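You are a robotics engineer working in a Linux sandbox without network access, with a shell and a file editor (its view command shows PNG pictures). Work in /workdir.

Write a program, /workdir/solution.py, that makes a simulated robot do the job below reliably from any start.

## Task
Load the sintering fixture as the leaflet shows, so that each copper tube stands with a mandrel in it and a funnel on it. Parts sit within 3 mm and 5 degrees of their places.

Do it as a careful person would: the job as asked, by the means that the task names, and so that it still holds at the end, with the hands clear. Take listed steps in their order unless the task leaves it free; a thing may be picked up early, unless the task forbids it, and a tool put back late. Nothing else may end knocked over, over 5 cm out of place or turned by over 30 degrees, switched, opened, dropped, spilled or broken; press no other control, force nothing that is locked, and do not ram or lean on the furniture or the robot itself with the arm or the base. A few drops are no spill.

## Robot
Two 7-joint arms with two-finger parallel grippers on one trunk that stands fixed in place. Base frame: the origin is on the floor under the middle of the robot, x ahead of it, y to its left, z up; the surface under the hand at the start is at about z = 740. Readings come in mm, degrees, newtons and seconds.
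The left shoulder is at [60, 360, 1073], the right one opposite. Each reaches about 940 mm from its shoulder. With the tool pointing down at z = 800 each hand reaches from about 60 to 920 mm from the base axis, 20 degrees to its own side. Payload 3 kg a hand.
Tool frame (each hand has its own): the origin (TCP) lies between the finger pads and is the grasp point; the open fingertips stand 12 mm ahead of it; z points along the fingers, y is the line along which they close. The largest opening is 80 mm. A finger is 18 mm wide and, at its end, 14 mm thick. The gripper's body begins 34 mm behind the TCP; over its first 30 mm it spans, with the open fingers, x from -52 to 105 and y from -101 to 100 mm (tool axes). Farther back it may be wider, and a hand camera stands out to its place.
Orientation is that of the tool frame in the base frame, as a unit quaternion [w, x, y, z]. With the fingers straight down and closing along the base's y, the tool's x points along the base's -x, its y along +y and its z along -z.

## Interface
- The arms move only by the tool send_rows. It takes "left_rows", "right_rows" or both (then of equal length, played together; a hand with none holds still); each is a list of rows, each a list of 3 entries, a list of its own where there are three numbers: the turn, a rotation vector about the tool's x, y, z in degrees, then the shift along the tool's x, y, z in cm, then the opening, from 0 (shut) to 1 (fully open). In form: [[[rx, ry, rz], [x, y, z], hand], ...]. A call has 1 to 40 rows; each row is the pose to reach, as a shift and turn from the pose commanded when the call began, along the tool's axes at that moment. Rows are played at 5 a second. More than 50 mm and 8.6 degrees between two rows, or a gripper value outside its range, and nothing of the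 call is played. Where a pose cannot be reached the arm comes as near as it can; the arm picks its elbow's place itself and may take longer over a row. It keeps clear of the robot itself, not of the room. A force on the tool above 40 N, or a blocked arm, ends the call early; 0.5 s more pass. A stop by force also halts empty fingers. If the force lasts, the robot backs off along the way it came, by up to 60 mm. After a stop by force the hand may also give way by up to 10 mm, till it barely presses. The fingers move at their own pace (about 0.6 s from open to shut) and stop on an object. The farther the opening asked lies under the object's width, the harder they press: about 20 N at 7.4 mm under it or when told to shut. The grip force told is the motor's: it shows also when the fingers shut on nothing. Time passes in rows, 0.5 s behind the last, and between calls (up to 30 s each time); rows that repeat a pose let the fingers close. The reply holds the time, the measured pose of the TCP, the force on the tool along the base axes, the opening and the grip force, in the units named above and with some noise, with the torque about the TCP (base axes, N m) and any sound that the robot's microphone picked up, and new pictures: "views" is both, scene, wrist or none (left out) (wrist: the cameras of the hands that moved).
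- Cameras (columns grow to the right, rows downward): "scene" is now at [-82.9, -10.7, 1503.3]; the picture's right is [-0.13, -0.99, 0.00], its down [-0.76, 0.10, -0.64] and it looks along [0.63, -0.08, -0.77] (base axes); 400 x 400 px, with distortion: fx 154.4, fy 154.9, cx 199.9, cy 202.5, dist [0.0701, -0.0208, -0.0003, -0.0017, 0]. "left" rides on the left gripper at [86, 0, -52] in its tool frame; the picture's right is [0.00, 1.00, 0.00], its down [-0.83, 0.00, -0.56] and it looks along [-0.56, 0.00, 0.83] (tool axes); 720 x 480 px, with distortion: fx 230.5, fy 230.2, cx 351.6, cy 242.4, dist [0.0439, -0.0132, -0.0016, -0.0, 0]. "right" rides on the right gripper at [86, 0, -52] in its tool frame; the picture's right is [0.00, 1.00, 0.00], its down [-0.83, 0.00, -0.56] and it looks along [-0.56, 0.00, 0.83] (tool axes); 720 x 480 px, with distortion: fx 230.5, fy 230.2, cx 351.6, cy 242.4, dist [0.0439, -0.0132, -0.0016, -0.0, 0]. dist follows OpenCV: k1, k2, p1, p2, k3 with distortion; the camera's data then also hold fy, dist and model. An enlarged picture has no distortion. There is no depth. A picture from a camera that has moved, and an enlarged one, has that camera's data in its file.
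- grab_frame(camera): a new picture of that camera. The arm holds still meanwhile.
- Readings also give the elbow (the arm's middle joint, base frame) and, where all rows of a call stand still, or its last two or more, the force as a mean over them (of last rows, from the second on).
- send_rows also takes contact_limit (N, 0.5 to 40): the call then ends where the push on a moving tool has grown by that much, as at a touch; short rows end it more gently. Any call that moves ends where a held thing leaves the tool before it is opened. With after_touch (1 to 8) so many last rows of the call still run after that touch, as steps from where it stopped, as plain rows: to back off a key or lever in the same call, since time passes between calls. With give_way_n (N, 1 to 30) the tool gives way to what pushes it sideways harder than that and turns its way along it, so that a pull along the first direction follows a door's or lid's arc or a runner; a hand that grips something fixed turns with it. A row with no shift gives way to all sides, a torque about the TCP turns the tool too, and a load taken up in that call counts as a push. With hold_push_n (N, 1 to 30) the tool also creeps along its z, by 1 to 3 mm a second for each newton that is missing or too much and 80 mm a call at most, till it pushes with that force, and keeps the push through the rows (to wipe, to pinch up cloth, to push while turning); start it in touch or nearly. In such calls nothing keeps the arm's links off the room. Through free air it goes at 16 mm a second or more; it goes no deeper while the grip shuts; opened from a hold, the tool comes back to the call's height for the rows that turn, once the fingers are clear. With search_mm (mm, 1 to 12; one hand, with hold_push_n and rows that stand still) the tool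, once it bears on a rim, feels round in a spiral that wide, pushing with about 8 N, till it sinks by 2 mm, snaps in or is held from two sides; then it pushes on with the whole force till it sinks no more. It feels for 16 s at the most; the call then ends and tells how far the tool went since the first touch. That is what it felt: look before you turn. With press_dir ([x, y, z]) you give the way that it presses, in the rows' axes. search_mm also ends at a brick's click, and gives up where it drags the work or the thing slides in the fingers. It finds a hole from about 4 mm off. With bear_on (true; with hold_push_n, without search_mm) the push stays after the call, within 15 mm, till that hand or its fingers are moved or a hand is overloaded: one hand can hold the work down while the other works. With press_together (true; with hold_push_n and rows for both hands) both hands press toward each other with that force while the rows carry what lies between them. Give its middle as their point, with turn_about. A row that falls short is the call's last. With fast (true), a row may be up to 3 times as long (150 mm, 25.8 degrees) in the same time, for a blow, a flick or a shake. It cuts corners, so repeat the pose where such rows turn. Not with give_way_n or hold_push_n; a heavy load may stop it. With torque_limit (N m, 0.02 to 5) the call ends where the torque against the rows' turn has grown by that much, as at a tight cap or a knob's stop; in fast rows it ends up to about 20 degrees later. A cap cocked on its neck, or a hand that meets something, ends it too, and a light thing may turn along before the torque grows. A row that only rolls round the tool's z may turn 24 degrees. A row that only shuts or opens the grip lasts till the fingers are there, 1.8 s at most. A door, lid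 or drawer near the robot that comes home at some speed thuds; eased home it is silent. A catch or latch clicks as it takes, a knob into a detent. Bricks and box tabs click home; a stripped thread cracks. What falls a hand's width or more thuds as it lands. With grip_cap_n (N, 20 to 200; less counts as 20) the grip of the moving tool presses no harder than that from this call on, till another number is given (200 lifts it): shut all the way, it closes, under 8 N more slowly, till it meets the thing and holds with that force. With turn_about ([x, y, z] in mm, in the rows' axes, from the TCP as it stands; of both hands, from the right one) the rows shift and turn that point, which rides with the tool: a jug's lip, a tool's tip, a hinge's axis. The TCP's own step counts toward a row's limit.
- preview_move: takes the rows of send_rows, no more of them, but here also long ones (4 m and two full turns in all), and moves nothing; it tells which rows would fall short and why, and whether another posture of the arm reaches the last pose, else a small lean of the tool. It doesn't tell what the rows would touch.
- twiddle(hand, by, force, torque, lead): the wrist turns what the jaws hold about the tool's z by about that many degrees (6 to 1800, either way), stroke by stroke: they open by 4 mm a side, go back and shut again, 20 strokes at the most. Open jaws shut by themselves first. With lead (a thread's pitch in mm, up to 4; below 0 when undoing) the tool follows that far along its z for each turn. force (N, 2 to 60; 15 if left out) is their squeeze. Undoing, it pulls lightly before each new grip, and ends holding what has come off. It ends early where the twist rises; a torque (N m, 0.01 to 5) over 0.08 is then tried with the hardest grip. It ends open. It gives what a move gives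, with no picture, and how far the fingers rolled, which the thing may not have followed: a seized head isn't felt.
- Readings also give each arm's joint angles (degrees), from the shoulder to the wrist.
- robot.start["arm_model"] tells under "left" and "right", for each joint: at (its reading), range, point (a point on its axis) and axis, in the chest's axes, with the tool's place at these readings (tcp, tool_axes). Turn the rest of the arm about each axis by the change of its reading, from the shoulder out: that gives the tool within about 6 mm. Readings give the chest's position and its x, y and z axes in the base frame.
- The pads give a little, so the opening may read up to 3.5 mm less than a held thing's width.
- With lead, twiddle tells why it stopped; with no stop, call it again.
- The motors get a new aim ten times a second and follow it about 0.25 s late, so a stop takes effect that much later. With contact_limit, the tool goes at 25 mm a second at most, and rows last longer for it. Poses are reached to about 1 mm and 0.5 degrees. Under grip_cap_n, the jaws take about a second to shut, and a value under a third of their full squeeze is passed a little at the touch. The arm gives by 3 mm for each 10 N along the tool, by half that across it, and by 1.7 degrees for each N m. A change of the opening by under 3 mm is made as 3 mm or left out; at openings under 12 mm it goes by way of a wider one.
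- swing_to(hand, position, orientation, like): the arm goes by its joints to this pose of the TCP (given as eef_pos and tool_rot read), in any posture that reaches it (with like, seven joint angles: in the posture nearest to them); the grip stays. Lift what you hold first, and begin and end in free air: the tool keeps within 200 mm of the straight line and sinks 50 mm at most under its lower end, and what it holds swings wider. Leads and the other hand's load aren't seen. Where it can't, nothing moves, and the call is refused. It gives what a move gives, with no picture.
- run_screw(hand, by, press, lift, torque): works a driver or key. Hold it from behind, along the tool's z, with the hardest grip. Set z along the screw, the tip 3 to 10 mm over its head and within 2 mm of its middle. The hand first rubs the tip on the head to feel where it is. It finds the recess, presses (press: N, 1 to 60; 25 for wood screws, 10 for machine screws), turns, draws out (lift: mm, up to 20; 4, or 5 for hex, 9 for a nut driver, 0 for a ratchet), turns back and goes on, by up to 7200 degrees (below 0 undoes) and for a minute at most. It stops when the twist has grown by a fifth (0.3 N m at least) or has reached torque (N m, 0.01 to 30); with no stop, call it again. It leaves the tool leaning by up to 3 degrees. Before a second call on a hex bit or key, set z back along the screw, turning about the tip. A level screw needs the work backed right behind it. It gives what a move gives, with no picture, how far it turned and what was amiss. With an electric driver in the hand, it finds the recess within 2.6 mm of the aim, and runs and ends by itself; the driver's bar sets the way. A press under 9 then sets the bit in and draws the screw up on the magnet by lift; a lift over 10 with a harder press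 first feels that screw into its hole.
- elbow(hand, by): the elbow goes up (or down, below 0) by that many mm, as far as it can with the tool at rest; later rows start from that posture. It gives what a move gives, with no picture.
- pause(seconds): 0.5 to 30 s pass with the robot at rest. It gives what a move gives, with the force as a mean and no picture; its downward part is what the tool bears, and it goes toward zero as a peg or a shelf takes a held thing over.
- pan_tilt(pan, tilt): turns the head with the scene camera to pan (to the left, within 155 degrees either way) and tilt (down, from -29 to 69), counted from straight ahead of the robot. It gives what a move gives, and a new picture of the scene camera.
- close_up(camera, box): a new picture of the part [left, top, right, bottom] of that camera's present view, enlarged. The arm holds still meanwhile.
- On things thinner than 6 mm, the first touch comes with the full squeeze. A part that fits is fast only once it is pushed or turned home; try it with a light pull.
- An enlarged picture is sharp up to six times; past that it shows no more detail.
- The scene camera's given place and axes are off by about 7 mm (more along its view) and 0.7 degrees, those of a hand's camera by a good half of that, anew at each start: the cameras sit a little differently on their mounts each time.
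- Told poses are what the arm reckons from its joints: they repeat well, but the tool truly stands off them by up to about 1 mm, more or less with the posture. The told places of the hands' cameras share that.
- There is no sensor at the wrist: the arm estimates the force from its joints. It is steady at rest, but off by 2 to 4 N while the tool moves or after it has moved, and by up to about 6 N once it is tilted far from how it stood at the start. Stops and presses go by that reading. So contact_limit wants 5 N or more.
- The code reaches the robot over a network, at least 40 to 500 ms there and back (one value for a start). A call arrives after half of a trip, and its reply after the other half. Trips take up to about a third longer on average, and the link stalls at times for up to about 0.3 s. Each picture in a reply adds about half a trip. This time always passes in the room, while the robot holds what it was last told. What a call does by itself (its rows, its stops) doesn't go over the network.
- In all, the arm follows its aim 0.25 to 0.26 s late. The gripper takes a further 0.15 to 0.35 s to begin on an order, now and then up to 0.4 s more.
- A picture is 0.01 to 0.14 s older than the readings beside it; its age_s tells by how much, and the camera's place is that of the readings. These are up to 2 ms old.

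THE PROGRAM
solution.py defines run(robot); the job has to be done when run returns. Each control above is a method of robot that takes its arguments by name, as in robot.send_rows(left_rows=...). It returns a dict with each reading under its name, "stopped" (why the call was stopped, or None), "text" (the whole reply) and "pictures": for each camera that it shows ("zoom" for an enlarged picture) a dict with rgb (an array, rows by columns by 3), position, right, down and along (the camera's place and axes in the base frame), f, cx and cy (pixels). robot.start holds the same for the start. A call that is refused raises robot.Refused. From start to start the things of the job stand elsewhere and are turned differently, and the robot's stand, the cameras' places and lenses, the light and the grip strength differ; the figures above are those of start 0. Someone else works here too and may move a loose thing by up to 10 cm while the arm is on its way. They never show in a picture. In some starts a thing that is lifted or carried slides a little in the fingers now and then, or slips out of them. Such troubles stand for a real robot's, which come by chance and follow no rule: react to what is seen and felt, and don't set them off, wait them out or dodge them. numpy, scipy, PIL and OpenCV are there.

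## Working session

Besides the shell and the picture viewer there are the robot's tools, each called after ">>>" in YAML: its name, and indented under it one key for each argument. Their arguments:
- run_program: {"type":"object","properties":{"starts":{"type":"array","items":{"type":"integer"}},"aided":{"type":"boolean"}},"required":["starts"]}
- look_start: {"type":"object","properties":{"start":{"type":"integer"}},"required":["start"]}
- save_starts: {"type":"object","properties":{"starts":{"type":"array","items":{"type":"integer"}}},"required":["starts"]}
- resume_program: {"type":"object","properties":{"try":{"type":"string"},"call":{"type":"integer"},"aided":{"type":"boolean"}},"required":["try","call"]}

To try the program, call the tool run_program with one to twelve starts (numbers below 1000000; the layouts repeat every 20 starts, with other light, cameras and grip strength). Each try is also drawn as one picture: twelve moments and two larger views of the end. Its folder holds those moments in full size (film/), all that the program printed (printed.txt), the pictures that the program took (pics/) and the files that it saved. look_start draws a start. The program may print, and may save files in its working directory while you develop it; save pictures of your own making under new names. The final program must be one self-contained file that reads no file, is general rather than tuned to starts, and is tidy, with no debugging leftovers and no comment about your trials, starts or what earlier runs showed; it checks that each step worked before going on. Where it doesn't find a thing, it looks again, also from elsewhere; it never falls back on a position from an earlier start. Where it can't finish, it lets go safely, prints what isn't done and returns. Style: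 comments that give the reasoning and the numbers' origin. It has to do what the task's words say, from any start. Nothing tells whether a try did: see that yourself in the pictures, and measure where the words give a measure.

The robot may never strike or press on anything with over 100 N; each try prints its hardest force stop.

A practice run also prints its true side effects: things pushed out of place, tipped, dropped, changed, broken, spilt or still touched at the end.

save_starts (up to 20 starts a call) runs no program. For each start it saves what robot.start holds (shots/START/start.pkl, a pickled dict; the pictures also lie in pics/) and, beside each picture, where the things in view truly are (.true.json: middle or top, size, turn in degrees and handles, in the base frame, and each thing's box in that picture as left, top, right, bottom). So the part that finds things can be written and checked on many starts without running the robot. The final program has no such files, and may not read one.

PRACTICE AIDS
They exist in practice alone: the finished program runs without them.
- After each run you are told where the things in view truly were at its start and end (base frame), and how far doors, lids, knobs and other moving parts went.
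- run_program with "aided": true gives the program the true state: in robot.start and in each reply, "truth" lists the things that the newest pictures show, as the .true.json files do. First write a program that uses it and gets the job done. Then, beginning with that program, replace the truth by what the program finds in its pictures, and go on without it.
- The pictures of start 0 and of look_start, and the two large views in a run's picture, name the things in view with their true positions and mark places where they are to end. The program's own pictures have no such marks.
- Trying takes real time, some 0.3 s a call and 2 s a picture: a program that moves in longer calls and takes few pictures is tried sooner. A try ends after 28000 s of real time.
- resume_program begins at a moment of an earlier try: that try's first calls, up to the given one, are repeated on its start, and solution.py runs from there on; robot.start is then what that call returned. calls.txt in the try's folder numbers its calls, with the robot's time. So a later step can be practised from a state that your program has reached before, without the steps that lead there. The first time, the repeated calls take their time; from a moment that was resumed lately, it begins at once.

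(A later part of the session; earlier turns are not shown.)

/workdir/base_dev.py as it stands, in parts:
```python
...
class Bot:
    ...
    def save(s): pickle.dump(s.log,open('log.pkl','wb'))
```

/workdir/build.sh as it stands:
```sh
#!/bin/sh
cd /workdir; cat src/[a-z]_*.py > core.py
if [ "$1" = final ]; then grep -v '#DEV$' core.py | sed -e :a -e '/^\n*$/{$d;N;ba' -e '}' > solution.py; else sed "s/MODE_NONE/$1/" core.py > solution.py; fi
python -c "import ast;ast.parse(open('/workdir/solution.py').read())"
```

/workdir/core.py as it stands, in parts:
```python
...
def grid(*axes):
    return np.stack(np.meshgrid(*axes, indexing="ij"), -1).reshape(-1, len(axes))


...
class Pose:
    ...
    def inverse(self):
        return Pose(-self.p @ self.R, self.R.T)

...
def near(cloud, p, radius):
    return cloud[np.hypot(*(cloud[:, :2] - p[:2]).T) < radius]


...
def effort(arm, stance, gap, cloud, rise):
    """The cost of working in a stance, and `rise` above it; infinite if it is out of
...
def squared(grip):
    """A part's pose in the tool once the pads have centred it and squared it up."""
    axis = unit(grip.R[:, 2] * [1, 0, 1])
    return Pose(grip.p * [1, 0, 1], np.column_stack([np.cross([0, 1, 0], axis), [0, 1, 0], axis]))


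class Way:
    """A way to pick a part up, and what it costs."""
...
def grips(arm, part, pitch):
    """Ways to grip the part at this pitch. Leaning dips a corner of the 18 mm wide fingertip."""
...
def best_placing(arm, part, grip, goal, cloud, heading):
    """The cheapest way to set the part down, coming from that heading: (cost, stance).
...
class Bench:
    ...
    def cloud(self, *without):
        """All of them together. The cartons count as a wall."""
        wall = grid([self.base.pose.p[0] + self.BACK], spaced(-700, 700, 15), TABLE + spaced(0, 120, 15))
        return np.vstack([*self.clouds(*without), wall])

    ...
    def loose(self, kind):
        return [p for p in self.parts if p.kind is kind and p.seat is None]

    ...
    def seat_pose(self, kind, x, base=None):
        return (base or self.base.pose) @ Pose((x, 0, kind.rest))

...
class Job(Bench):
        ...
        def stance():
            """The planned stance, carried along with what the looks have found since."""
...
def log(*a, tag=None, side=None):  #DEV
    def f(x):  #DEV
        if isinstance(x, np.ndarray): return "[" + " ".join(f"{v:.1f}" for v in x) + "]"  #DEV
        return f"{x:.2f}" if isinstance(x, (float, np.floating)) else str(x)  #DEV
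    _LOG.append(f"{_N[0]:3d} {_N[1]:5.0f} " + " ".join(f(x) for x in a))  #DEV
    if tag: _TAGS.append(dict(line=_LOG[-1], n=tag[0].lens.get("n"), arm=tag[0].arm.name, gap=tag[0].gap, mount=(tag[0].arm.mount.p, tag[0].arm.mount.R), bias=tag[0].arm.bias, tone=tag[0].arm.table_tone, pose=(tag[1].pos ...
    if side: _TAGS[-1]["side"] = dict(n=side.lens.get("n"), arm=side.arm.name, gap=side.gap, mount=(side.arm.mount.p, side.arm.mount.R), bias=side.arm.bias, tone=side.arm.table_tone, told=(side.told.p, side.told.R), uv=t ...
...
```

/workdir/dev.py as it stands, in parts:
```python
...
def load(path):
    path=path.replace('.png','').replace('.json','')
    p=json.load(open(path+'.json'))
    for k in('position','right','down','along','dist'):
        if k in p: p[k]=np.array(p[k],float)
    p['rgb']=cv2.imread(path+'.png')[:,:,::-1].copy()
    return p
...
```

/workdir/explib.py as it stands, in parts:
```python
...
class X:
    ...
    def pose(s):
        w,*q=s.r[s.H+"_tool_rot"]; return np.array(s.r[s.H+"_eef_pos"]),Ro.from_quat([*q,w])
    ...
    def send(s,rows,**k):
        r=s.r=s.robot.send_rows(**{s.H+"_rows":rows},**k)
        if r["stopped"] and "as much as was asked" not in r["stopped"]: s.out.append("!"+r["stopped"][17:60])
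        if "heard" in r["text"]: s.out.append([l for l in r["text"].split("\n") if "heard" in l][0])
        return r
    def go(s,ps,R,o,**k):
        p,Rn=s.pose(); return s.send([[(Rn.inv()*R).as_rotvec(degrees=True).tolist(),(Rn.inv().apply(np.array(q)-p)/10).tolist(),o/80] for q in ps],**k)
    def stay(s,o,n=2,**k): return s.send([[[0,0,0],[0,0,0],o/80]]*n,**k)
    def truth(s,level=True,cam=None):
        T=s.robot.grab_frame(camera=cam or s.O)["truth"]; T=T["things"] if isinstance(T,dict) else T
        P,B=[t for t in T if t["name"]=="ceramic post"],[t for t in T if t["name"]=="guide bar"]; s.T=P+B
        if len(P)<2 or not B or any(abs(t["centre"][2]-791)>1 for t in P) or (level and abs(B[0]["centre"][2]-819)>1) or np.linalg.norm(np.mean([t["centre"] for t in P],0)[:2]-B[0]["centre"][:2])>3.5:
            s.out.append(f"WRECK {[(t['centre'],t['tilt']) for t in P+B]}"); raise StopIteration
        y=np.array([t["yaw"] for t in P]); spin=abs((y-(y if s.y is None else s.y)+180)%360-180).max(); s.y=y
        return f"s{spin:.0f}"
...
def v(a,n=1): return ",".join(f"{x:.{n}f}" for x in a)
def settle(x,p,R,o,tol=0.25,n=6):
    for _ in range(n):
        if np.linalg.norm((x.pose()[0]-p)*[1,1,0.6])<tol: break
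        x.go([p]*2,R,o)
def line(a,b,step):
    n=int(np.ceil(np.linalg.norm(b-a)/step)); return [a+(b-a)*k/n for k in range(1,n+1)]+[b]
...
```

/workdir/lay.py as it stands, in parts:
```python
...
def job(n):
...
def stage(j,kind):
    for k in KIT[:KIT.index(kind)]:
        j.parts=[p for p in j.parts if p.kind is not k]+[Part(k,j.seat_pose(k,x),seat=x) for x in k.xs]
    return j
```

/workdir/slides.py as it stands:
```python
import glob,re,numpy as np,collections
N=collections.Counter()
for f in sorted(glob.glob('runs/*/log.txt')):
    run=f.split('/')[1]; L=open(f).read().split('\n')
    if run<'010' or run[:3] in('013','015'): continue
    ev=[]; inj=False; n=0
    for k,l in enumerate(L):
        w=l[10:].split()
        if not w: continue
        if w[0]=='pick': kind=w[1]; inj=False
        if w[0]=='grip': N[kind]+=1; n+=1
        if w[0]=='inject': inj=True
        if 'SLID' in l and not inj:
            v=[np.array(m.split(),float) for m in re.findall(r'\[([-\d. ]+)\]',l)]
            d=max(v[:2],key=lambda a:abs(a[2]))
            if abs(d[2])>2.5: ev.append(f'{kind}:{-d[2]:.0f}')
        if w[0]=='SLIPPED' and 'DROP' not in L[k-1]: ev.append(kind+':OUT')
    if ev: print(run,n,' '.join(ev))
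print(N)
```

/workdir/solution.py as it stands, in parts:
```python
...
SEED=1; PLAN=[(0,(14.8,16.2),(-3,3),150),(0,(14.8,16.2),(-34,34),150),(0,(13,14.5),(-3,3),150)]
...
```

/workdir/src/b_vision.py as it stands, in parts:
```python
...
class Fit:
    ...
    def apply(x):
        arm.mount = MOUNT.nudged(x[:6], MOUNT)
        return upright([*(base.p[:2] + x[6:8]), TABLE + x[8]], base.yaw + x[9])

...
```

```bash
cd /workdir && python slides.py; for r in 026_start34 030_start34 032_start34 033_start34; do echo == $r; sed -n '/^def run/,$p' runs/$r/solution.py | head -32; done; grep -h "guide bar" runs/020_start34/log.txt runs/018_start21/log.txt runs/020_start38/log.txt runs/048_start66/log.txt | grep pick
```

```text
010_start0 6 guide:-5 tube:OUT
011_start0 12 tube:-11 tube:-11
011_start1 12 guide:-4
011_start12 7 mandrel:6
011_start15 9 mandrel:OUT mandrel:3
012_start0 13 tube:OUT
012_start2 13 funnel:OUT
012_start3 12 guide:3
012_start9 10 mandrel:24 mandrel:-8
018_start30 13 tube:OUT
020_start31 4 post:OUT
034_start11 14 post:4 mandrel:OUT funnel:OUT
034_start14 13 funnel:OUT funnel:OUT
034_start54 12 mandrel:19
035_start42 6 tube:-11
043_start61 10 guide:3
044_start67 16 post:OUT funnel:OUT
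045_start101 2 post:OUT
045_start50 16 guide:4 funnel:OUT
046_start53 14 tube:OUT
046_start55 12 tube:26
047_start56 13 guide:5
047_start59 13 mandrel:OUT
047_start60 12 post:28
047_start62 13 tube:OUT
048_start65 14 tube:OUT tube:OUT
Counter({'funnel': 181, 'tube': 171, 'mandrel': 156, 'post': 136, 'guide': 63})
== 026_start34
def run(robot):
    S={"r":robot.start}; rng=np.random.default_rng(SEED); out=[]
    def pose():
        w,*q=S["r"]["left_tool_rot"]; return np.array(S["r"]["left_eef_pos"]),Ro.from_quat([*q,w])
    p0,R0=pose(); p0=p0+[-0.6,0.2,0]
    def go(ps,R,o,**k):
        p,Rn=pose()
        S["r"]=robot.send_rows(left_rows=[[(Rn.inv()*R).as_rotvec(degrees=True).tolist(),(Rn.inv().apply(np.array(s)-p)/10).tolist(),o/80] for s in ps],**k); return S["r"]
    def stay(o): S["r"]=robot.send_rows(left_rows=[[[0,0,0],[0,0,0],o/80]]*2); return S["r"]
    def truth():
        T=robot.grab_frame(camera="right")["truth"]; T=T["things"] if isinstance(T,dict) else T
        return [t for t in T if t["name"]=="ceramic post"],[t for t in T if t["name"]=="guide bar"]
    Z=np.array([0,0,1.0]); last=np.array([t["yaw"] for t in truth()[0]])
    for k,s in enumerate(PLAN):
        go([p0+Z*h for h in(3,8,16,25,25)],R0,0)
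        d=np.r_[rng.normal(0,0.7,2),0]; R=Ro.from_rotvec(rng.normal(0,0.3,3),degrees=True)*R0
        go([p0+d+Z*25]*2,R,0); p,R=pose()
        if s==2: r=go([p-Z*h for h in np.linspace(2.3,22.5,10)],R,0,contact_limit=7.0)
        else: r=go([p-Z*h for h in np.arange(2.46,32.1,2.46)],R,0,contact_limit=7.0)
        short=r["left_eef_pos"][2]-p0[2]
        if short>6: out.append(f"{s}:miss"); continue
        if s==1: S["r"]=robot.send_rows(left_rows=[[[0,0,0],(R.inv().apply(2*Z)/10).tolist(),0]]*2)
        r=stay(50); stop=r["stopped"]
        P,B=truth()
        if len(P)<2 or not B or any(abs(t["centre"][2]-791)>1 for t in P) or abs(B[0]["centre"][2]-819)>1:
            out.append(f"{s}:WRECK {np.round(d,1)} {short:.1f} {[t['centre'] for t in P+B]}"); break
        y=np.array([t["yaw"] for t in P]); spin=abs((y-last+180)%360-180).max(); last=y
        out.append(f"{s}:{spin:.0f}"+("!" if stop else ""))
        go([p0]*2,R0,50); stay(0)
    print(" ".join(out))
== 030_start34
def run(robot):
    H="left" if robot.start["left_finger_gap"]<45 else "right"; O="right" if H=="left" else "left"
    S={"r":robot.start}; rng=np.random.default_rng(SEED); out=[]
    def pose():
        w,*q=S["r"][H+"_tool_rot"]; return np.array(S["r"][H+"_eef_pos"]),Ro.from_quat([*q,w])
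    p0,R0=pose(); p0=p0+P0
    def send(rows,name,**k):
        r=S["r"]=robot.send_rows(**{H+"_rows":rows},**k)
        if r["stopped"] and "as much as was asked" not in r["stopped"]: out.append("!"+name)
        return r
    def go(ps,R,o,name,**k):
        p,Rn=pose(); return send([[(Rn.inv()*R).as_rotvec(degrees=True).tolist(),(Rn.inv().apply(np.array(s)-p)/10).tolist(),o/80] for s in ps],name,**k)
    def stay(o,name): return send([[[0,0,0],[0,0,0],o/80]]*2,name)
    def truth(name,level):
        T=robot.grab_frame(camera=O)["truth"]; T=T["things"] if isinstance(T,dict) else T
        P,B=[t for t in T if t["name"]=="ceramic post"],[t for t in T if t["name"]=="guide bar"]
        if len(P)<2 or not B or any(abs(t["centre"][2]-791)>1 for t in P) or (level and abs(B[0]["centre"][2]-819)>1):
            out.append(f"WRECK {name} {[(t['centre'],t['tilt']) for t in P+B]}"); raise StopIteration
        y=np.array([t["yaw"] for t in P]); spin=abs((y-S.get("y",y)+180)%360-180).max(); S["y"]=y
        return f"{spin:.0f}"
    Z=np.array([0,0,1.0]); truth("start",1)
    if TWIST:
        go([p0+Z*h for h in(3,8,16,25,60,100)]+[p0+[-20*k,35*k,100] for k in range(1,8)],R0,0,"away")
        home=robot.start; q=lambda a:[0,-np.sin(np.radians(a/2)),np.cos(np.radians(a/2)),0]
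        robot.swing_to(hand="right",position=[600,-250,1050],orientation=q(0),like=[5.5,-2.1,4.6,133.1,0.2,49.0,9.9]); H,O=O,H
        S["r"]=robot.pause(seconds=0.5); D=Ro.from_quat([0,1,0,0]); c=np.array([610.3,-145,0]); p=pose()[0]
        go(list(np.linspace(p,c+Z*900,8)[1:])+[c+Z*h for h in(860,830,810,798,798)],D,32,"r"); stay(0,"r")
        for a in (7,14): go([c+Z*798]*2,Ro.from_euler("z",a,degrees=True)*D,0,"r")
        stay(32,"r"); go([c+Z*h for h in(810,840,880,920,960,1000,1040)],pose()[1],32,"r")
        w=home["right_tool_rot"]; robot.swing_to(hand="right",position=list(home["right_eef_pos"]),orientation=list(w),like=list(home["right_joint angles"])); H,O=O,H
        S["r"]=robot.pause(seconds=0.5); go([p0+[-20*k,35*k,100] for k in range(6,-1,-1)]+[p0+Z*60,p0+Z*25,p0+Z*25],R0,0,"back")
        out.append("twisted "+truth("twist",0)+str(S["y"]))
== 032_start34
def run(robot):
    H="left"; O="right" if H=="left" else "left"
    S={"r":robot.start}; rng=np.random.default_rng(SEED); out=[]
    def pose():
        w,*q=S["r"][H+"_tool_rot"]; return np.array(S["r"][H+"_eef_pos"]),Ro.from_quat([*q,w])
    p0,R0=pose(); p0=p0+P0
    def send(rows,name,**k):
        r=S["r"]=robot.send_rows(**{H+"_rows":rows},**k)
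        if r["stopped"] and "as much as was asked" not in r["stopped"]: out.append("!"+name)
        return r
    def go(ps,R,o,name,**k):
        p,Rn=pose(); return send([[(Rn.inv()*R).as_rotvec(degrees=True).tolist(),(Rn.inv().apply(np.array(s)-p)/10).tolist(),o/80] for s in ps],name,**k)
    def stay(o,name): return send([[[0,0,0],[0,0,0],o/80]]*2,name)
    def truth(name,level):
        T=robot.grab_frame(camera=O)["truth"]; T=T["things"] if isinstance(T,dict) else T
        P,B=[t for t in T if t["name"]=="ceramic post"],[t for t in T if t["name"]=="guide bar"]
        if len(P)<2 or not B or any(abs(t["centre"][2]-791)>1 for t in P) or (level and abs(B[0]["centre"][2]-819)>1):
            out.append(f"WRECK {name} {[(t['centre'],t['tilt']) for t in P+B]}"); raise StopIteration
        y=np.array([t["yaw"] for t in P]); spin=abs((y-S.get("y",y)+180)%360-180).max(); S["y"]=y
        return f"{spin:.0f}"
    Z=np.array([0,0,1.0]); truth("start",1)
    try:
      R1=Ro.from_euler("z",-90,degrees=True)*Ro.from_quat([0,1,0,0]); go([p0+Z*2]*2,R0*Ro.from_rotvec((R0.inv()*R1).as_rotvec()/2),50,"half"); R0=R1; go([p0+Z*2,p0,p0],R0,50,"level")
      for k in range(10):
        e=np.array([(-1)**k*8.3,0,0]); go([p0+e*f for f in(.5,.8,1,1,1,.5,0,0)],R0,50,"poke"); out.append("p"+truth("poke",1))
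      for k in range(10):
        go([p0+[(-1)**k*0.9,0,0]]*2,R0,50,"aside"); stay(0,"shut"); stay(50,"open"); out.append("g"+truth("grip",1))
      go([p0]*2,R0,50,"back"); stay(0,"shut")
      for k,s in enumerate(PLAN):
        d=np.r_[rng.normal(0,0.6,2),0]; R=Ro.from_rotvec(rng.normal(0,0.25,3),degrees=True)*R0
        go([p0+Z*h for h in((3,8,16,25) if k or not TWIST else (25,))],R0,0,"up"); go([p0+d+Z*25]*2,R,0,"aside"); p,R=pose()
        # s: height over the shoulders at which it lets go; 0 presses
== 033_start34
def run(robot):
    H="left" if robot.start["left_finger_gap"]<45 else "right"; O="right" if H=="left" else "left"
    S={"r":robot.start}; rng=np.random.default_rng(SEED); out=[]
    def pose():
        w,*q=S["r"][H+"_tool_rot"]; return np.array(S["r"][H+"_eef_pos"]),Ro.from_quat([*q,w])
    p0,R0=pose(); p0=p0+P0
    def send(rows,name,**k):
        r=S["r"]=robot.send_rows(**{H+"_rows":rows},**k)
        if r["stopped"] and "as much as was asked" not in r["stopped"]: out.append("!"+name)
        return r
    def go(ps,R,o,name,**k):
        p,Rn=pose(); return send([[(Rn.inv()*R).as_rotvec(degrees=True).tolist(),(Rn.inv().apply(np.array(s)-p)/10).tolist(),o/80] for s in ps],name,**k)
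    def stay(o,name): return send([[[0,0,0],[0,0,0],o/80]]*2,name)
    def truth(name,level):
        T=robot.grab_frame(camera=O)["truth"]; T=T["things"] if isinstance(T,dict) else T
        P,B=[t for t in T if t["name"]=="ceramic post"],[t for t in T if t["name"]=="guide bar"]
        if len(P)<2 or not B or any(abs(t["centre"][2]-791)>1 for t in P) or (level and abs(B[0]["centre"][2]-819)>1):
            out.append(f"WRECK {name} {[(t['centre'],t['tilt']) for t in P+B]}"); raise StopIteration
        y=np.array([t["yaw"] for t in P]); spin=abs((y-S.get("y",y)+180)%360-180).max(); S["y"]=y
        return f"{spin:.0f}"
    Z=np.array([0,0,1.0]); truth("start",1); g=p0
    try:
      for k,d in enumerate(PLAN):
        d=np.r_[d,0]; s=0; R=R0
        go([p0+Z*h for h in((3,8,16,25) if k or not TWIST else (25,))],R0,0,"up"); go([p0+d+Z*25]*2,R,0,"aside"); p,R=pose()
        # s: height over the shoulders at which it lets go; 0 presses
        r=go([p-Z*h for h in (np.arange(2.46,32.1,2.46) if s==0 else np.r_[np.linspace(2,25-s,9),25-s])],R,0,"down",contact_limit=7.0)
        if r[H+"_eef_pos"][2]-p0[2]>s+4: out.append("miss"); continue
        e=np.array(r[H+"_eef_pos"])-g; out.append(f"({e[0]:.1f},{e[1]:.1f})"); stay(50,"open"); out.append(truth("open",1))
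        go([p0]*2,R0,50,"back"); g=np.array(stay(0,"shut")[H+"_eef_pos"])
    except StopIteration: pass
    print(" ".join(out))
113   226 pick guide bar left 1.29 [468.2 -47.7 754.8] -49.67 -12.00 50
102   217 pick guide bar left 1.33 [549.4 -39.9 753.2] -141.89 0.00 50
108   199 pick guide bar right 0.81 [542.2 117.8 753.2] 142.71 0.00 50
 84   151 pick guide bar right 1.38 [498.3 -24.7 754.8] 35.93 -12.00 50
```

```bash
cd /workdir && cat > exp37.py <<'EOF'
def run(robot):
    x=X(robot); p0,R0=x.pose(); k=-1; rng=np.random.default_rng(SEED); step="first"
    z=R0.apply(Z); y=R0.apply([0,1,0]); now=np.degrees(np.arctan2(np.cross(-Z,z)@y,-z[2]))
    at=lambda pitch: Ro.from_rotvec(y*(np.sign(now)*pitch-now),degrees=True)*R0
    def turn_to(p,R):
        for _ in range(8):
            q,Rn=x.pose(); d=(R*Rn.inv()).as_rotvec(degrees=True); a=np.linalg.norm(d)
            x.go([q+(p-q)*min(1,7/max(a,1e-3))]*2,Ro.from_rotvec(d*min(1,7/max(a,1e-3)),degrees=True)*Rn,56)
            if a<7: break
    try:
        x.truth()
        (h0,h1),(o0,o1)=H,OFF; R=at(PITCH)
        up=p0+35*Z; t=np.array([545,0,p0[2]-73.]); tu=np.array([545,0,up[2]])
        x.go(line(p0,up,8)+line(up,tu,20)+line(tu,t+8*Z,20),R0,0)
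        x.go(line(t+8*Z,t-6*Z,2.5),R0,0,contact_limit=7); t1=x.pose()[0]; x.stay(56)
        d=((h0+h1)/2-15.4)*Z
        turn_to(t1+5*Z,R); x.go([t1+d]*2,R,56); settle(x,t1+d,R,56); x.stay(0)
        x.go(line(t1+d,tu+d,15)+line(tu+d,up+d,20),R,0); settle(x,up+d,R,0)
        x.go(line(up+d,p0+d-6*Z,2.5),R,0,contact_limit=7); x.truth()
        for k in range(N):
            step="open"; x.stay(50); s=x.truth()
            if int(s[1:])>4: x.out.append(f"{k}:{step}:{s}")
            g=p0+[-0.5,rng.uniform(o0,o1),rng.uniform(h0,h1)-15.4]; x.go([(x.pose()[0]+g)/2,g,g],R,50)
            step="grip"; x.stay(0,grip_cap_n=20); x.stay(0,grip_cap_n=200); s=x.truth(); g=g-[0,0.5,0]
            if int(s[1:])>4: x.out.append(f"{k}:{step}:{s}")
            step="lift"; x.go([g+3*Z,g+6*Z,g+6*Z],R,0); x.go(line(g+6*Z,g-6*Z,2.5),R,0,contact_limit=7); s=x.truth()
            if int(s[1:])>4: x.out.append(f"{k}:{step}:{s}")
    except StopIteration: x.out.append(f"at {v(x.pose()[0]-p0+15.4*Z)} gap {x.gap}")
    print(step,"cycles",k+1,x.r[x.H+"_finger_force"]," ".join(x.out)[-700:])
EOF
(cat explib.py; echo "SEED=1; N=150; PITCH=0; H=(12.8,14.2); OFF=(-2,2)"; cat exp37.py) > solution.py
```

```text
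(no output)
```

>>> resume_program:
  try: "048_start66"
  call: 100
  aided: true

```text
start 66: the program ran to its end; ended at 222 s after 29 calls; force stops 0; side effects: sin bar is still touched; picture: runs/078_start66/film.png
truly, at the start (base frame, mm): ceramic post middle [463.0, 169.0, 792.0], turned -86.0 degrees; ceramic post middle [466.0, 125.0, 792.0], turned -86.0 degrees; guide bar middle [498.0, -24.0, 746.0], turned 36.0 degrees; swaged tube middle [728.0, 242.0, 801.0], turned -86.0 degrees; swaged tube middle [731.0, 198.0, 801.0], turned -86.0 degrees; swaged tube middle [734.0, 155.0, 801.0], turned -86.0 degrees; steel mandrel middle [703.0, -318.0, 813.0], turned -64.0 degrees; steel mandrel middle [722.0, -357.0, 813.0], turned -64.0 degrees; steel mandrel middle [742.0, -397.0, 813.0], turned -64.0 degrees; powder funnel middle [738.0, 40.0, 765.0], turned 111.0 degrees; powder funnel middle [507.0, -149.0, 765.0], turned -18.0 degrees; powder funnel middle [627.0, -315.0, 765.0], turned -177.0 degrees; tube stand middle [731.0, 198.0, 755.0], turned -86.0 degrees; post stand middle [465.0, 147.0, 755.0], turned -86.0 degrees; mandrel stand middle [722.0, -357.0, 755.0], turned -64.0 degrees
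truly, at the end (base frame, mm): ceramic post middle [660.0, -146.0, 791.0], turned -120.0 degrees; ceramic post middle [659.0, 44.0, 791.0], turned -82.0 degrees; guide bar middle [659.0, -52.0, 821.0], turned 91.0 degrees; swaged tube middle [728.0, 242.0, 801.0], turned -86.0 degrees; swaged tube middle [731.0, 198.0, 801.0], turned -86.0 degrees; swaged tube middle [734.0, 155.0, 801.0], turned -86.0 degrees; steel mandrel middle [703.0, -318.0, 813.0], turned -64.0 degrees; steel mandrel middle [722.0, -357.0, 813.0], turned -64.0 degrees; steel mandrel middle [742.0, -397.0, 813.0], turned -64.0 degrees; powder funnel middle [738.0, 40.0, 765.0], turned 111.0 degrees; powder funnel middle [507.0, -149.0, 765.0], turned -18.0 degrees; powder funnel middle [627.0, -315.0, 765.0], turned -177.0 degrees; tube stand middle [731.0, 198.0, 755.0], turned -86.0 degrees; sintering leaflet middle [925.0, 52.0, 873.0], turned -77.0 degrees; post stand middle [464.0, 147.0, 755.0], turned -86.0 degrees; mandrel stand middle [722.0, -357.0, 755.0], turned -64.0 degrees
grip cycles 1 34.5 WRECK [([660.0, -146.0, 791.0], 1), ([659.0, 44.0, 791.0], 2), ([659.0, -52.0, 821.0], 0)] at -1.1,0.5,13.8 gap 35.8
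```

```bash
cd /workdir && sed -n '/^def bar/,/^def run/p' runs/070_start66/solution.py | head -8; cat > exp38.py <<'EOF'
def bar(r):
    T=r["truth"]; T=T["things"] if isinstance(T,dict) else T
    t=[t for t in T if t["name"]=="guide bar"][0]; return np.array([*t["centre"],t["yaw"]%180,t["tilt"]],float)
def run(robot):
    x=X(robot); p0,R0=x.pose(); rng=np.random.default_rng(SEED); rows=[]
    up=p0+30*Z; t=np.array([540,-20,p0[2]-73]); tu=np.array([540,-20,up[2]])
    x.go([p0+10*Z,up]+line(up,tu,45)+line(tu,t+1*Z,35),R0,0); b=bar(x.stay(50,views="wrist"))
    down=Ro.from_quat([0.70711,-0.70711,0,0]); sign=np.sign((down.inv()*R0).as_rotvec()[1])
    try:
      for rep in range(REPS):
        for pitch,(z0,z1),(o0,o1) in C:
            R=down*Ro.from_rotvec([0,-sign*pitch,0],degrees=True)
            p,Rn=x.pose(); g=np.array([540,b[1],762.]); n=int((Rn.inv()*R).magnitude()*57.3/8)+2
            x.send([[((Rn.inv()*R).as_rotvec(degrees=True)*k/n).tolist(),(Rn.inv().apply(g-p)/10*k/n).tolist(),60/80] for k in range(1,n+1)])
            for k in range(PER):
                off,z=rng.uniform(o0,o1),rng.uniform(z0,z1)
                g=np.array([540,b[1]+off,z]); p,Rn=x.pose()
                row=lambda q,o:[(Rn.inv()*R).as_rotvec(degrees=True).tolist(),(Rn.inv().apply(q-p)/10).tolist(),o/80]
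                r=x.send([row((p+g)/2+2*Z,50),row(g+Z,50),row(g,50),row(g,50),row(g,0),row(g,0)],views="wrist"); b1=bar(r); s1=bool(r["stopped"]); e=x.pose()[0]
                r=x.stay(50,views="wrist"); b2=bar(r); s2=bool(r["stopped"])
                rows.append([pitch,e[1]-b[1],e[2],s1,s2,*(b1-b),*(b2-b1)]); b=b2
                if abs(b[0]-540)>10 or abs(b[3]-90)>14 or abs(b[1]+20)>25: raise StopIteration
            np.save("rows.npy",np.array(rows,float))
    except StopIteration: print("lost",b)
    rows=np.array(rows,float); np.save("rows.npy",rows); print(len(rows))
EOF
(cat explib.py; echo "SEED=1; REPS=6; PER=50; C=[(0,(753,759),(-4,76)),(-12,(754.6,759),(-4,76))]"; cat exp38.py) > solution.py
```

```text
def bar(r):
    T=r["truth"]; T=T["things"] if isinstance(T,dict) else T
    b=[t for t in T if t["name"]=="guide bar"][0]; return np.array([*b["centre"],b["yaw"]])
def run(robot):
```

>>> resume_program:
  try: "048_start66"
  call: 100
  aided: true

```text
start 66: the program ran to its end; ended at 2919 s after 1214 calls; force stops 2, the hardest at 40 N; side effects: none; picture: runs/079_start66/film.png
truly, at the start (base frame, mm): ceramic post middle [463.0, 169.0, 792.0], turned -86.0 degrees; ceramic post middle [466.0, 125.0, 792.0], turned -86.0 degrees; guide bar middle [498.0, -24.0, 746.0], turned 36.0 degrees; swaged tube middle [728.0, 242.0, 801.0], turned -86.0 degrees; swaged tube middle [731.0, 198.0, 801.0], turned -86.0 degrees; swaged tube middle [734.0, 155.0, 801.0], turned -86.0 degrees; steel mandrel middle [703.0, -318.0, 813.0], turned -64.0 degrees; steel mandrel middle [722.0, -357.0, 813.0], turned -64.0 degrees; steel mandrel middle [742.0, -397.0, 813.0], turned -64.0 degrees; powder funnel middle [738.0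, 40.0, 765.0], turned 111.0 degrees; powder funnel middle [507.0, -149.0, 765.0], turned -18.0 degrees; powder funnel middle [627.0, -315.0, 765.0], turned -177.0 degrees; tube stand middle [731.0, 198.0, 755.0], turned -86.0 degrees; post stand middle [465.0, 147.0, 755.0], turned -86.0 degrees; mandrel stand middle [722.0, -357.0, 755.0], turned -64.0 degrees
truly, at the end (base frame, mm): ceramic post middle [660.0, -145.0, 791.0], turned -116.0 degrees; ceramic post middle [660.0, 45.0, 791.0], turned -85.0 degrees; guide bar middle [539.0, -43.0, 746.0], turned 90.0 degrees; swaged tube middle [728.0, 242.0, 801.0], turned -86.0 degrees; swaged tube middle [731.0, 198.0, 801.0], turned -86.0 degrees; swaged tube middle [734.0, 155.0, 801.0], turned -86.0 degrees; powder funnel middle [738.0, 40.0, 765.0], turned 111.0 degrees; powder funnel middle [505.0, -148.0, 765.0], turned -18.0 degrees; powder funnel middle [627.0, -315.0, 765.0], turned -177.0 degrees; post stand middle [464.0, 147.0, 755.0], turned -86.0 degrees; tube stand middle [731.0, 198.0, 755.0], turned -86.0 degrees; sintering leaflet middle [925.0, 52.0, 873.0], turned -77.0 degrees; mandrel stand middle [722.0, -357.0, 755.0], turned -64.0 degrees
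600
```

```bash
cd /workdir && python -c "
import numpy as np
np.set_printoptions(suppress=True,precision=1,linewidth=170)
r=np.load('runs/079_start66/rows.npy')
ev=(r[:,3]>0)|(r[:,4]>0)|(abs(r[:,6])>1)|(abs(r[:,7])>0)|(r[:,9]>0)|(abs(r[:,10:13]).max(1)>1)|(abs(r[:,13])>1)
print(ev.sum()); s=r[ev]; print(s[np.lexsort((s[:,1],s[:,0]))])
"
```

```text
6
[[-12.    7.9 755.3   1.    0.    1.    0.    0.    0.    0.    0.    0.    0.    0.    0. ]
 [-12.   48.1 755.3   1.    0.    0.    1.    0.    0.    0.    0.    0.    0.    0.    0. ]
 [-12.   49.  755.2   0.    0.    0.    0.    0.    0.    0.   -6.    1.    0.    1.    0. ]
 [-12.   49.5 756.6   0.    0.    0.   -1.    0.    0.    0.   -3.    0.    0.    0.    0. ]
 [  0.   23.3 754.8   0.    0.    0.    0.    0.    0.    1.    0.    0.    0.    0.   -1. ]
 [  0.   51.9 757.8   0.    0.    1.   -2.    0.    0.    0.    0.    1.    0.    0.    0. ]]
```

```bash
cd /workdir && sed -i 's/d=((h0+h1)\/2-15.4)\*Z/d=np.array([0,(o0+o1)\/2,(h0+h1)\/2-15.4])/; s/x.stay(0,grip_cap_n=20); x.stay(0,grip_cap_n=200)/x.stay(0)/' exp37.py && (cat explib.py; echo "SEED=1; N=150; PITCH=0; H=(12.8,14.2); OFF=(21,25)"; cat exp37.py) > solution.py && grep -n "d=np\|step=\"grip" solution.py
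```

```text
55:        d=np.array([0,(o0+o1)/2,(h0+h1)/2-15.4])
63:            step="grip"; x.stay(0); s=x.truth(); g=g-[0,0.5,0]
```

>>> resume_program:
  try: "048_start66"
  call: 100
  aided: true

```text
start 66: the program ran to its end; ended at 271 s after 72 calls; force stops 1, the hardest at 70 N; side effects: sin post0 broken; picture: runs/080_start66/film.png
truly, at the start (base frame, mm): ceramic post middle [463.0, 169.0, 792.0], turned -86.0 degrees; ceramic post middle [466.0, 125.0, 792.0], turned -86.0 degrees; guide bar middle [498.0, -24.0, 746.0], turned 36.0 degrees; swaged tube middle [728.0, 242.0, 801.0], turned -86.0 degrees; swaged tube middle [731.0, 198.0, 801.0], turned -86.0 degrees; swaged tube middle [734.0, 155.0, 801.0], turned -86.0 degrees; steel mandrel middle [703.0, -318.0, 813.0], turned -64.0 degrees; steel mandrel middle [722.0, -357.0, 813.0], turned -64.0 degrees; steel mandrel middle [742.0, -397.0, 813.0], turned -64.0 degrees; powder funnel middle [738.0, 40.0, 765.0], turned 111.0 degrees; powder funnel middle [507.0, -149.0, 765.0], turned -18.0 degrees; powder funnel middle [627.0, -315.0, 765.0], turned -177.0 degrees; tube stand middle [731.0, 198.0, 755.0], turned -86.0 degrees; post stand middle [465.0, 147.0, 755.0], turned -86.0 degrees; mandrel stand middle [722.0, -357.0, 755.0], turned -64.0 degrees
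truly, at the end (base frame, mm): ceramic post middle [12501.0, 8501.0, -59978.0], turned 174.0 degrees; ceramic post middle [661.0, 43.0, 791.0], turned -75.0 degrees; guide bar middle [709.0, -39.0, 805.0], turned 121.0 degrees; swaged tube middle [728.0, 242.0, 801.0], turned -86.0 degrees; swaged tube middle [731.0, 198.0, 801.0], turned -86.0 degrees; swaged tube middle [734.0, 155.0, 801.0], turned -86.0 degrees; steel mandrel middle [703.0, -318.0, 813.0], turned -64.0 degrees; steel mandrel middle [722.0, -357.0, 813.0], turned -64.0 degrees; steel mandrel middle [742.0, -397.0, 813.0], turned -64.0 degrees; powder funnel middle [738.0, 40.0, 765.0], turned 111.0 degrees; powder funnel middle [507.0, -149.0, 765.0], turned -18.0 degrees; powder funnel middle [627.0, -315.0, 765.0], turned -177.0 degrees; tube stand middle [731.0, 198.0, 755.0], turned -86.0 degrees; sintering leaflet middle [925.0, 52.0, 873.0], turned -77.0 degrees; post stand middle [464.0, 147.0, 755.0], turned -86.0 degrees; mandrel stand middle [722.0, -357.0, 755.0], turned -64.0 degrees
grip cycles 7 24.1 !(right hand): the force on the tool passed  heard: crash WRECK [([12501.0, 8501.0, -59978.0], 3), ([661.0, 43.0, 791.0], 3), ([710.0, -38.0, 805.0], 10)] at 2.3,29.3,27.1 gap 0.0
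```

```bash
cd /workdir && cat t29.py; cat ed.py; grep -h " put " runs/04[3-8]*/log.txt | head -3; python - <<'EOF'
import glob,collections
C=collections.defaultdict(collections.Counter)
for f in glob.glob('runs/0[34]*/log.txt'):
    for l in open(f):
        w=l[10:].split()
        if w and w[0]=='pick': C[w[1]][round(float(w[-2]))]+=1
for k,c in C.items(): print(k,dict(c))
EOF
```

```text
import lay,sys,time,core,collections
from core import *
rng=np.random.default_rng(0); kind=FUNNELS; C=collections.Counter()
for n in range(20):
    j=lay.stage(lay.job(n),kind); grown=j.cloud(*j.loose(kind))
    homes=[p.pose.p for p in j.loose(kind) if length(p.pose.p-j.base.pose.p)>230 or best_way(j.arms,p,j.seat_pose(kind,0),j.cloud(p)).cost<3]
    j.parts=[p for p in j.parts if p not in j.loose(kind)]+[Part(kind,j.seat_pose(kind,x),seat=x) for x in kind.xs[:1]]; cloud=j.cloud(); m=0
    while m<15:
        p=homes[rng.integers(len(homes))]+np.r_[rng.normal(0,40,2),0]; p[2]=TABLE
        pose=kind.shape.lying(p,rng.uniform(-180,180)); part=Part(kind,pose); around=near(cloud,p,330)
        gap=np.linalg.norm(part.skin[:,None]-near(cloud,p,200),axis=-1).min(initial=199)
        if not j.vacant(p+5*UP) or gap<1 or not j.vacant(part.skin[0]+5*UP) or not j.vacant(part.skin[-1]+5*UP): continue
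        m+=1; res='none'
        for name,offs,op in (('square',[0],48),('20',[20,-20],56),('40',[40,-40],66),('60',[60,-60],70),('ends',[90],64)):
            ok=False
            for pitch,arm,o in itertools.product((0,12,-12,24,-24,-36,-48),j.arms,offs):
                for w in grips(arm,part,pitch):
                    s=Stance(w.stance.p,arm.unwrapped(w.stance.heading+o,w.stance.p),pitch)
                    if effort(arm,s,op,around,75)<np.inf: ok=True; break
                if ok: break
            if ok: res=name; break
        C[res]+=1
print(C)
def sub(f,a,b):
    f='/workdir/src/'+f; s=open(f).read(); assert s.count(a)==1,(f,a,s.count(a)); open(f,'w').write(s.replace(a,b))
def between(f,a,b,new):
    f='/workdir/src/'+f; s=open(f).read(); assert s.count(a)==1,(f,a,s.count(a)); i=s.index(a); j=s.index(b,i); open(f,'w').write(s[:i]+new+s[j:])
 55   123  put 95.00 0.77 45.00 0.11
 74   156  put -95.00 0.98 105.00 12.21
 98   205  put 0.00 0.69 -89.95 -11.77
post {0: 34, -12: 17, 12: 20, 24: 3}
guide {0: 24, -24: 2, -12: 12, 12: 2}
tube {0: 75, -12: 2, 12: 24, 24: 4}
mandrel {0: 72, 24: 6, 12: 19, -12: 4}
funnel {0: 51, -12: 46, 12: 18, -36: 8, 24: 6, -48: 5, -24: 6}
```

```bash
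cd /workdir && python - <<'EOF'
s=open('exp37.py').read()
s=s.replace('''x.go([(x.pose()[0]+g)/2,g,g],R,50)
            step="grip"; x.stay(0); s=x.truth(); g=g-[0,0.5,0]
            if int(s[1:])>4: x.out.append(f"{k}:{step}:{s}")
            step="lift"; x.go([g+3*Z,g+6*Z,g+6*Z],R,0); x.go''','''x.go([(x.pose()[0]+g)/2,g-1.5*Z,g-1.5*Z],R,50)
            step="grip"; p,Rn=x.pose()
            row=lambda q,o:[(Rn.inv()*R).as_rotvec(degrees=True).tolist(),(Rn.inv().apply(q-p)/10).tolist(),o/80]
            x.send([row(g+(0.8*j-1.5)*Z,50 if j<1 else 0) for j in range(9)]); s=x.truth(False); g=g-[0,0.5,0]
            if int(s[1:])>4: x.out.append(f"{k}:{step}:{s}")
            step="lift"; x.go''')
open('exp39.py','w').write(s)
EOF
(cat explib.py; echo "SEED=1; N=150; PITCH=0; H=(12.8,14.2); OFF=(21,25)"; cat exp39.py) > solution.py && tail -14 solution.py
```

```text
        x.go(line(t1+d,tu+d,15)+line(tu+d,up+d,20),R,0); settle(x,up+d,R,0)
        x.go(line(up+d,p0+d-6*Z,2.5),R,0,contact_limit=7); x.truth()
        for k in range(N):
            step="open"; x.stay(50); s=x.truth()
            if int(s[1:])>4: x.out.append(f"{k}:{step}:{s}")
            g=p0+[-0.5,rng.uniform(o0,o1),rng.uniform(h0,h1)-15.4]; x.go([(x.pose()[0]+g)/2,g-1.5*Z,g-1.5*Z],R,50)
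            step="grip"; p,Rn=x.pose()
            row=lambda q,o:[(Rn.inv()*R).as_rotvec(degrees=True).tolist(),(Rn.inv().apply(q-p)/10).tolist(),o/80]
            x.send([row(g+(0.8*j-1.5)*Z,50 if j<1 else 0) for j in range(9)]); s=x.truth(False); g=g-[0,0.5,0]
            if int(s[1:])>4: x.out.append(f"{k}:{step}:{s}")
            step="lift"; x.go(line(g+6*Z,g-6*Z,2.5),R,0,contact_limit=7); s=x.truth()
            if int(s[1:])>4: x.out.append(f"{k}:{step}:{s}")
    except StopIteration: x.out.append(f"at {v(x.pose()[0]-p0+15.4*Z)} gap {x.gap}")
    print(step,"cycles",k+1,x.r[x.H+"_finger_force"]," ".join(x.out)[-700:])
```

>>> resume_program:
  try: "048_start66"
  call: 100
  aided: true

```text
start 66: the program ran to its end; ended at 279 s after 73 calls; force stops 1, the hardest at 40 N; side effects: sin post0 broken; sin bar is still touched; picture: runs/081_start66/film.png
truly, at the start (base frame, mm): ceramic post middle [463.0, 169.0, 792.0], turned -86.0 degrees; ceramic post middle [466.0, 125.0, 792.0], turned -86.0 degrees; guide bar middle [498.0, -24.0, 746.0], turned 36.0 degrees; swaged tube middle [728.0, 242.0, 801.0], turned -86.0 degrees; swaged tube middle [731.0, 198.0, 801.0], turned -86.0 degrees; swaged tube middle [734.0, 155.0, 801.0], turned -86.0 degrees; steel mandrel middle [703.0, -318.0, 813.0], turned -64.0 degrees; steel mandrel middle [722.0, -357.0, 813.0], turned -64.0 degrees; steel mandrel middle [742.0, -397.0, 813.0], turned -64.0 degrees; powder funnel middle [738.0, 40.0, 765.0], turned 111.0 degrees; powder funnel middle [507.0, -149.0, 765.0], turned -18.0 degrees; powder funnel middle [627.0, -315.0, 765.0], turned -177.0 degrees; tube stand middle [731.0, 198.0, 755.0], turned -86.0 degrees; post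 stand middle [465.0, 147.0, 755.0], turned -86.0 degrees; mandrel stand middle [722.0, -357.0, 755.0], turned -64.0 degrees
truly, at the end (base frame, mm): ceramic post middle [12501.0, 8499.0, -59978.0], turned -146.0 degrees; ceramic post middle [659.0, 46.0, 791.0], turned -78.0 degrees; guide bar middle [657.0, -47.0, 822.0], turned 90.0 degrees; swaged tube middle [728.0, 242.0, 801.0], turned -86.0 degrees; swaged tube middle [731.0, 198.0, 801.0], turned -86.0 degrees; swaged tube middle [734.0, 155.0, 801.0], turned -86.0 degrees; steel mandrel middle [703.0, -318.0, 813.0], turned -64.0 degrees; steel mandrel middle [722.0, -357.0, 813.0], turned -64.0 degrees; steel mandrel middle [742.0, -397.0, 813.0], turned -64.0 degrees; powder funnel middle [738.0, 40.0, 765.0], turned 111.0 degrees; powder funnel middle [507.0, -149.0, 765.0], turned -18.0 degrees; powder funnel middle [627.0, -315.0, 765.0], turned -177.0 degrees; tube stand middle [731.0, 198.0, 755.0], turned -86.0 degrees; post stand middle [464.0, 147.0, 755.0], turned -86.0 degrees; sintering leaflet middle [925.0, 52.0, 873.0], turned -77.0 degrees; mandrel stand middle [722.0, -357.0, 755.0], turned -64.0 degrees
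grip cycles 8 31.8 !(right hand): the force on the tool passed  heard: crash WRECK [([12501.0, 8499.0, -59978.0], 2), ([659.0, 46.0, 791.0], 3), ([657.0, -47.0, 822.0], 3)] at -3.2,27.3,12.1 gap 35.8
```

```bash
cd /workdir && cat lay.py && cat > t30.py <<'EOF'
import lay,core,itertools
from core import *
def at(arms,part,goal,cloud,pitch,alongs):
    best,around=Way(),near(cloud,part.pose.p,330)
    core.holds=lambda p:[(abs(s)/12,[a,s,13.5],36,max(50,44+2*abs(s))) for a,s in grid(alongs,[0,-4,4,-8,8,-13,13,-18,18])]
    for arm in arms:
        ways=list(grips(arm,part,pitch))
        for way in ways: way.cost+=effort(arm,way.stance,way.opening,around,75)
        for way in sorted(ways)[:4]:
            if way.cost<np.inf:
                way.cost+=best_placing(arm,part,squared(way.stance.inverse()@part.pose),goal,cloud,way.stance.heading)[0]; best=min(best,way)
    return best.cost-abs(pitch)/12
for n in range(20):
    j=lay.stage(lay.job(n),BARS); p=j.loose(BARS)[0]; g=j.seat_pose(BARS,0)
    print(n,p.pose.p[:2].round(),round(p.pose.yaw),j.base.pose.p[:2],*[" ".join(f"{at(j.arms,p,g,j.cloud(p),q,a):5.1f}" for q in (0,12,-12,-24))+" |" for a in ([0],[-24,24])])
EOF
sh build.sh >/dev/null; python t30.py
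```

```text
"""A Job filled from a layout's truth."""
import json,glob,replay,core
from core import *
BC={0:(610,-50),1:(710,50),2:(660,-150),3:(660,-50),4:(660,0),5:(710,-100),6:(660,-50),7:(710,50),8:(610,-100),9:(710,-50),10:(560,50),11:(660,0),12:(710,0),13:(710,-50),14:(610,-50),15:(760,-50),16:(660,50),17:(710,0),18:(710,-50),19:(710,0)}
def job(n):
    j=Job(replay.Robot('019_start31',0)); T={}
    for f in glob.glob(f'/workdir/shots/{n}/pics/*.true.json'):
        for t in json.load(open(f))['things']: T[t['name'],*t['centre']]=t
    j.base.pose=upright([*BC[n],TABLE],90); S={'post stand':POSTS,'tube stand':TUBES,'mandrel stand':MANDRELS}
    for t in T.values():
        P=upright([*t['centre'][:2],TABLE],t['yaw'])
        if t['name'] in S: k=S[t['name']]; j.stands[k].pose=P; j.parts+=[Part(k,P@h,h) for h in k.holes]
        if t['name']=='guide bar': j.parts.append(Part(BARS,P))
        if 'funnel' in t['name']: j.parts.append(Part(FUNNELS,P))
        if 'leaflet' in t['name']:
            y=-90+wrap(t['yaw']+90,90); j.leaflet.pose=upright(P.p-turn([0,0,y])[:,1]*70,y)
    return j
def stage(j,kind):
    for k in KIT[:KIT.index(kind)]:
        j.parts=[p for p in j.parts if p.kind is not k]+[Part(k,j.seat_pose(k,x),seat=x) for x in k.xs]
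    return j
0 [446.  21.] -93 [610. -50.]   2.8   4.8   0.6   0.4 |   2.3   4.7   0.4   0.3 |
1 [550. -40.] -142 [710.  50.]   1.3   0.8   1.0   2.1 |   1.3   0.8   1.0   1.3 |
2 [ 530. -261.] 94 [ 660. -150.]  12.9   9.9   9.3   2.5 |   5.7   1.1   2.5   1.1 |
3 [757.   1.] 90 [660. -50.]  10.0   3.7   inf   3.6 |   4.2   2.6   inf   3.2 |
4 [455.   0.] 89 [660.   0.]   inf   6.1   2.2   0.9 |   2.5   4.5   0.6   1.8 |
5 [ 559. -152.] -126 [ 710. -100.]   2.8   3.0   0.6   0.5 |   2.3   1.7   0.5   0.4 |
6 [498. -24.] 36 [660. -50.]   2.1   1.2   0.4   0.3 |   1.9   1.4   0.3   0.3 |
7 [576.  43.] -124 [710.  50.]   1.7   1.1   1.4   2.0 |   1.6   1.2   1.5   1.2 |
8 [ 430. -112.] 97 [ 610. -100.]   1.4   4.5   0.6   0.6 |   1.1   3.9   0.3   0.7 |
9 [595.  44.] -78 [710. -50.]   2.1   2.6   1.5   1.9 |   1.4   2.5   1.0   2.1 |
10 [ 500. -207.] -103 [560.  50.]   0.9   5.6   1.1   3.5 |   0.8   2.0   1.4   2.3 |
11 [492.  77.] 93 [660.   0.]   1.3   3.0   0.4   0.8 |   1.0   2.7   0.4   0.4 |
12 [ 549. -220.] 89 [710.   0.]   3.2   3.3   6.1   6.0 |   2.9   2.7   4.9   5.5 |
13 [571.  13.] -146 [710. -50.]   1.0   1.9   0.4   1.7 |   0.7   1.9   0.4   0.9 |
14 [469. -48.] 130 [610. -50.]   1.9   3.0   0.3   0.5 |   1.4   3.1   0.3   0.3 |
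15 [626. -30.] 53 [760. -50.]   2.3   3.9   4.3   3.2 |   1.8   3.8   2.9   3.0 |
16 [507. 159.] -141 [660.  50.]   0.4   1.5   0.9   0.8 |   0.4   1.5   0.4   0.8 |
17 [574.  41.] -116 [710.   0.]   0.9   1.4   1.9   3.4 |   1.0   1.4   1.0   2.9 |
18 [542. 117.] -37 [710. -50.]   0.8   0.7   0.9   2.0 |   0.8   0.7   0.8   1.2 |
19 [ 504. -223.] -96 [710.   0.]   0.6   0.8   3.7   4.3 |   1.1   0.6   1.7   3.5 |
```

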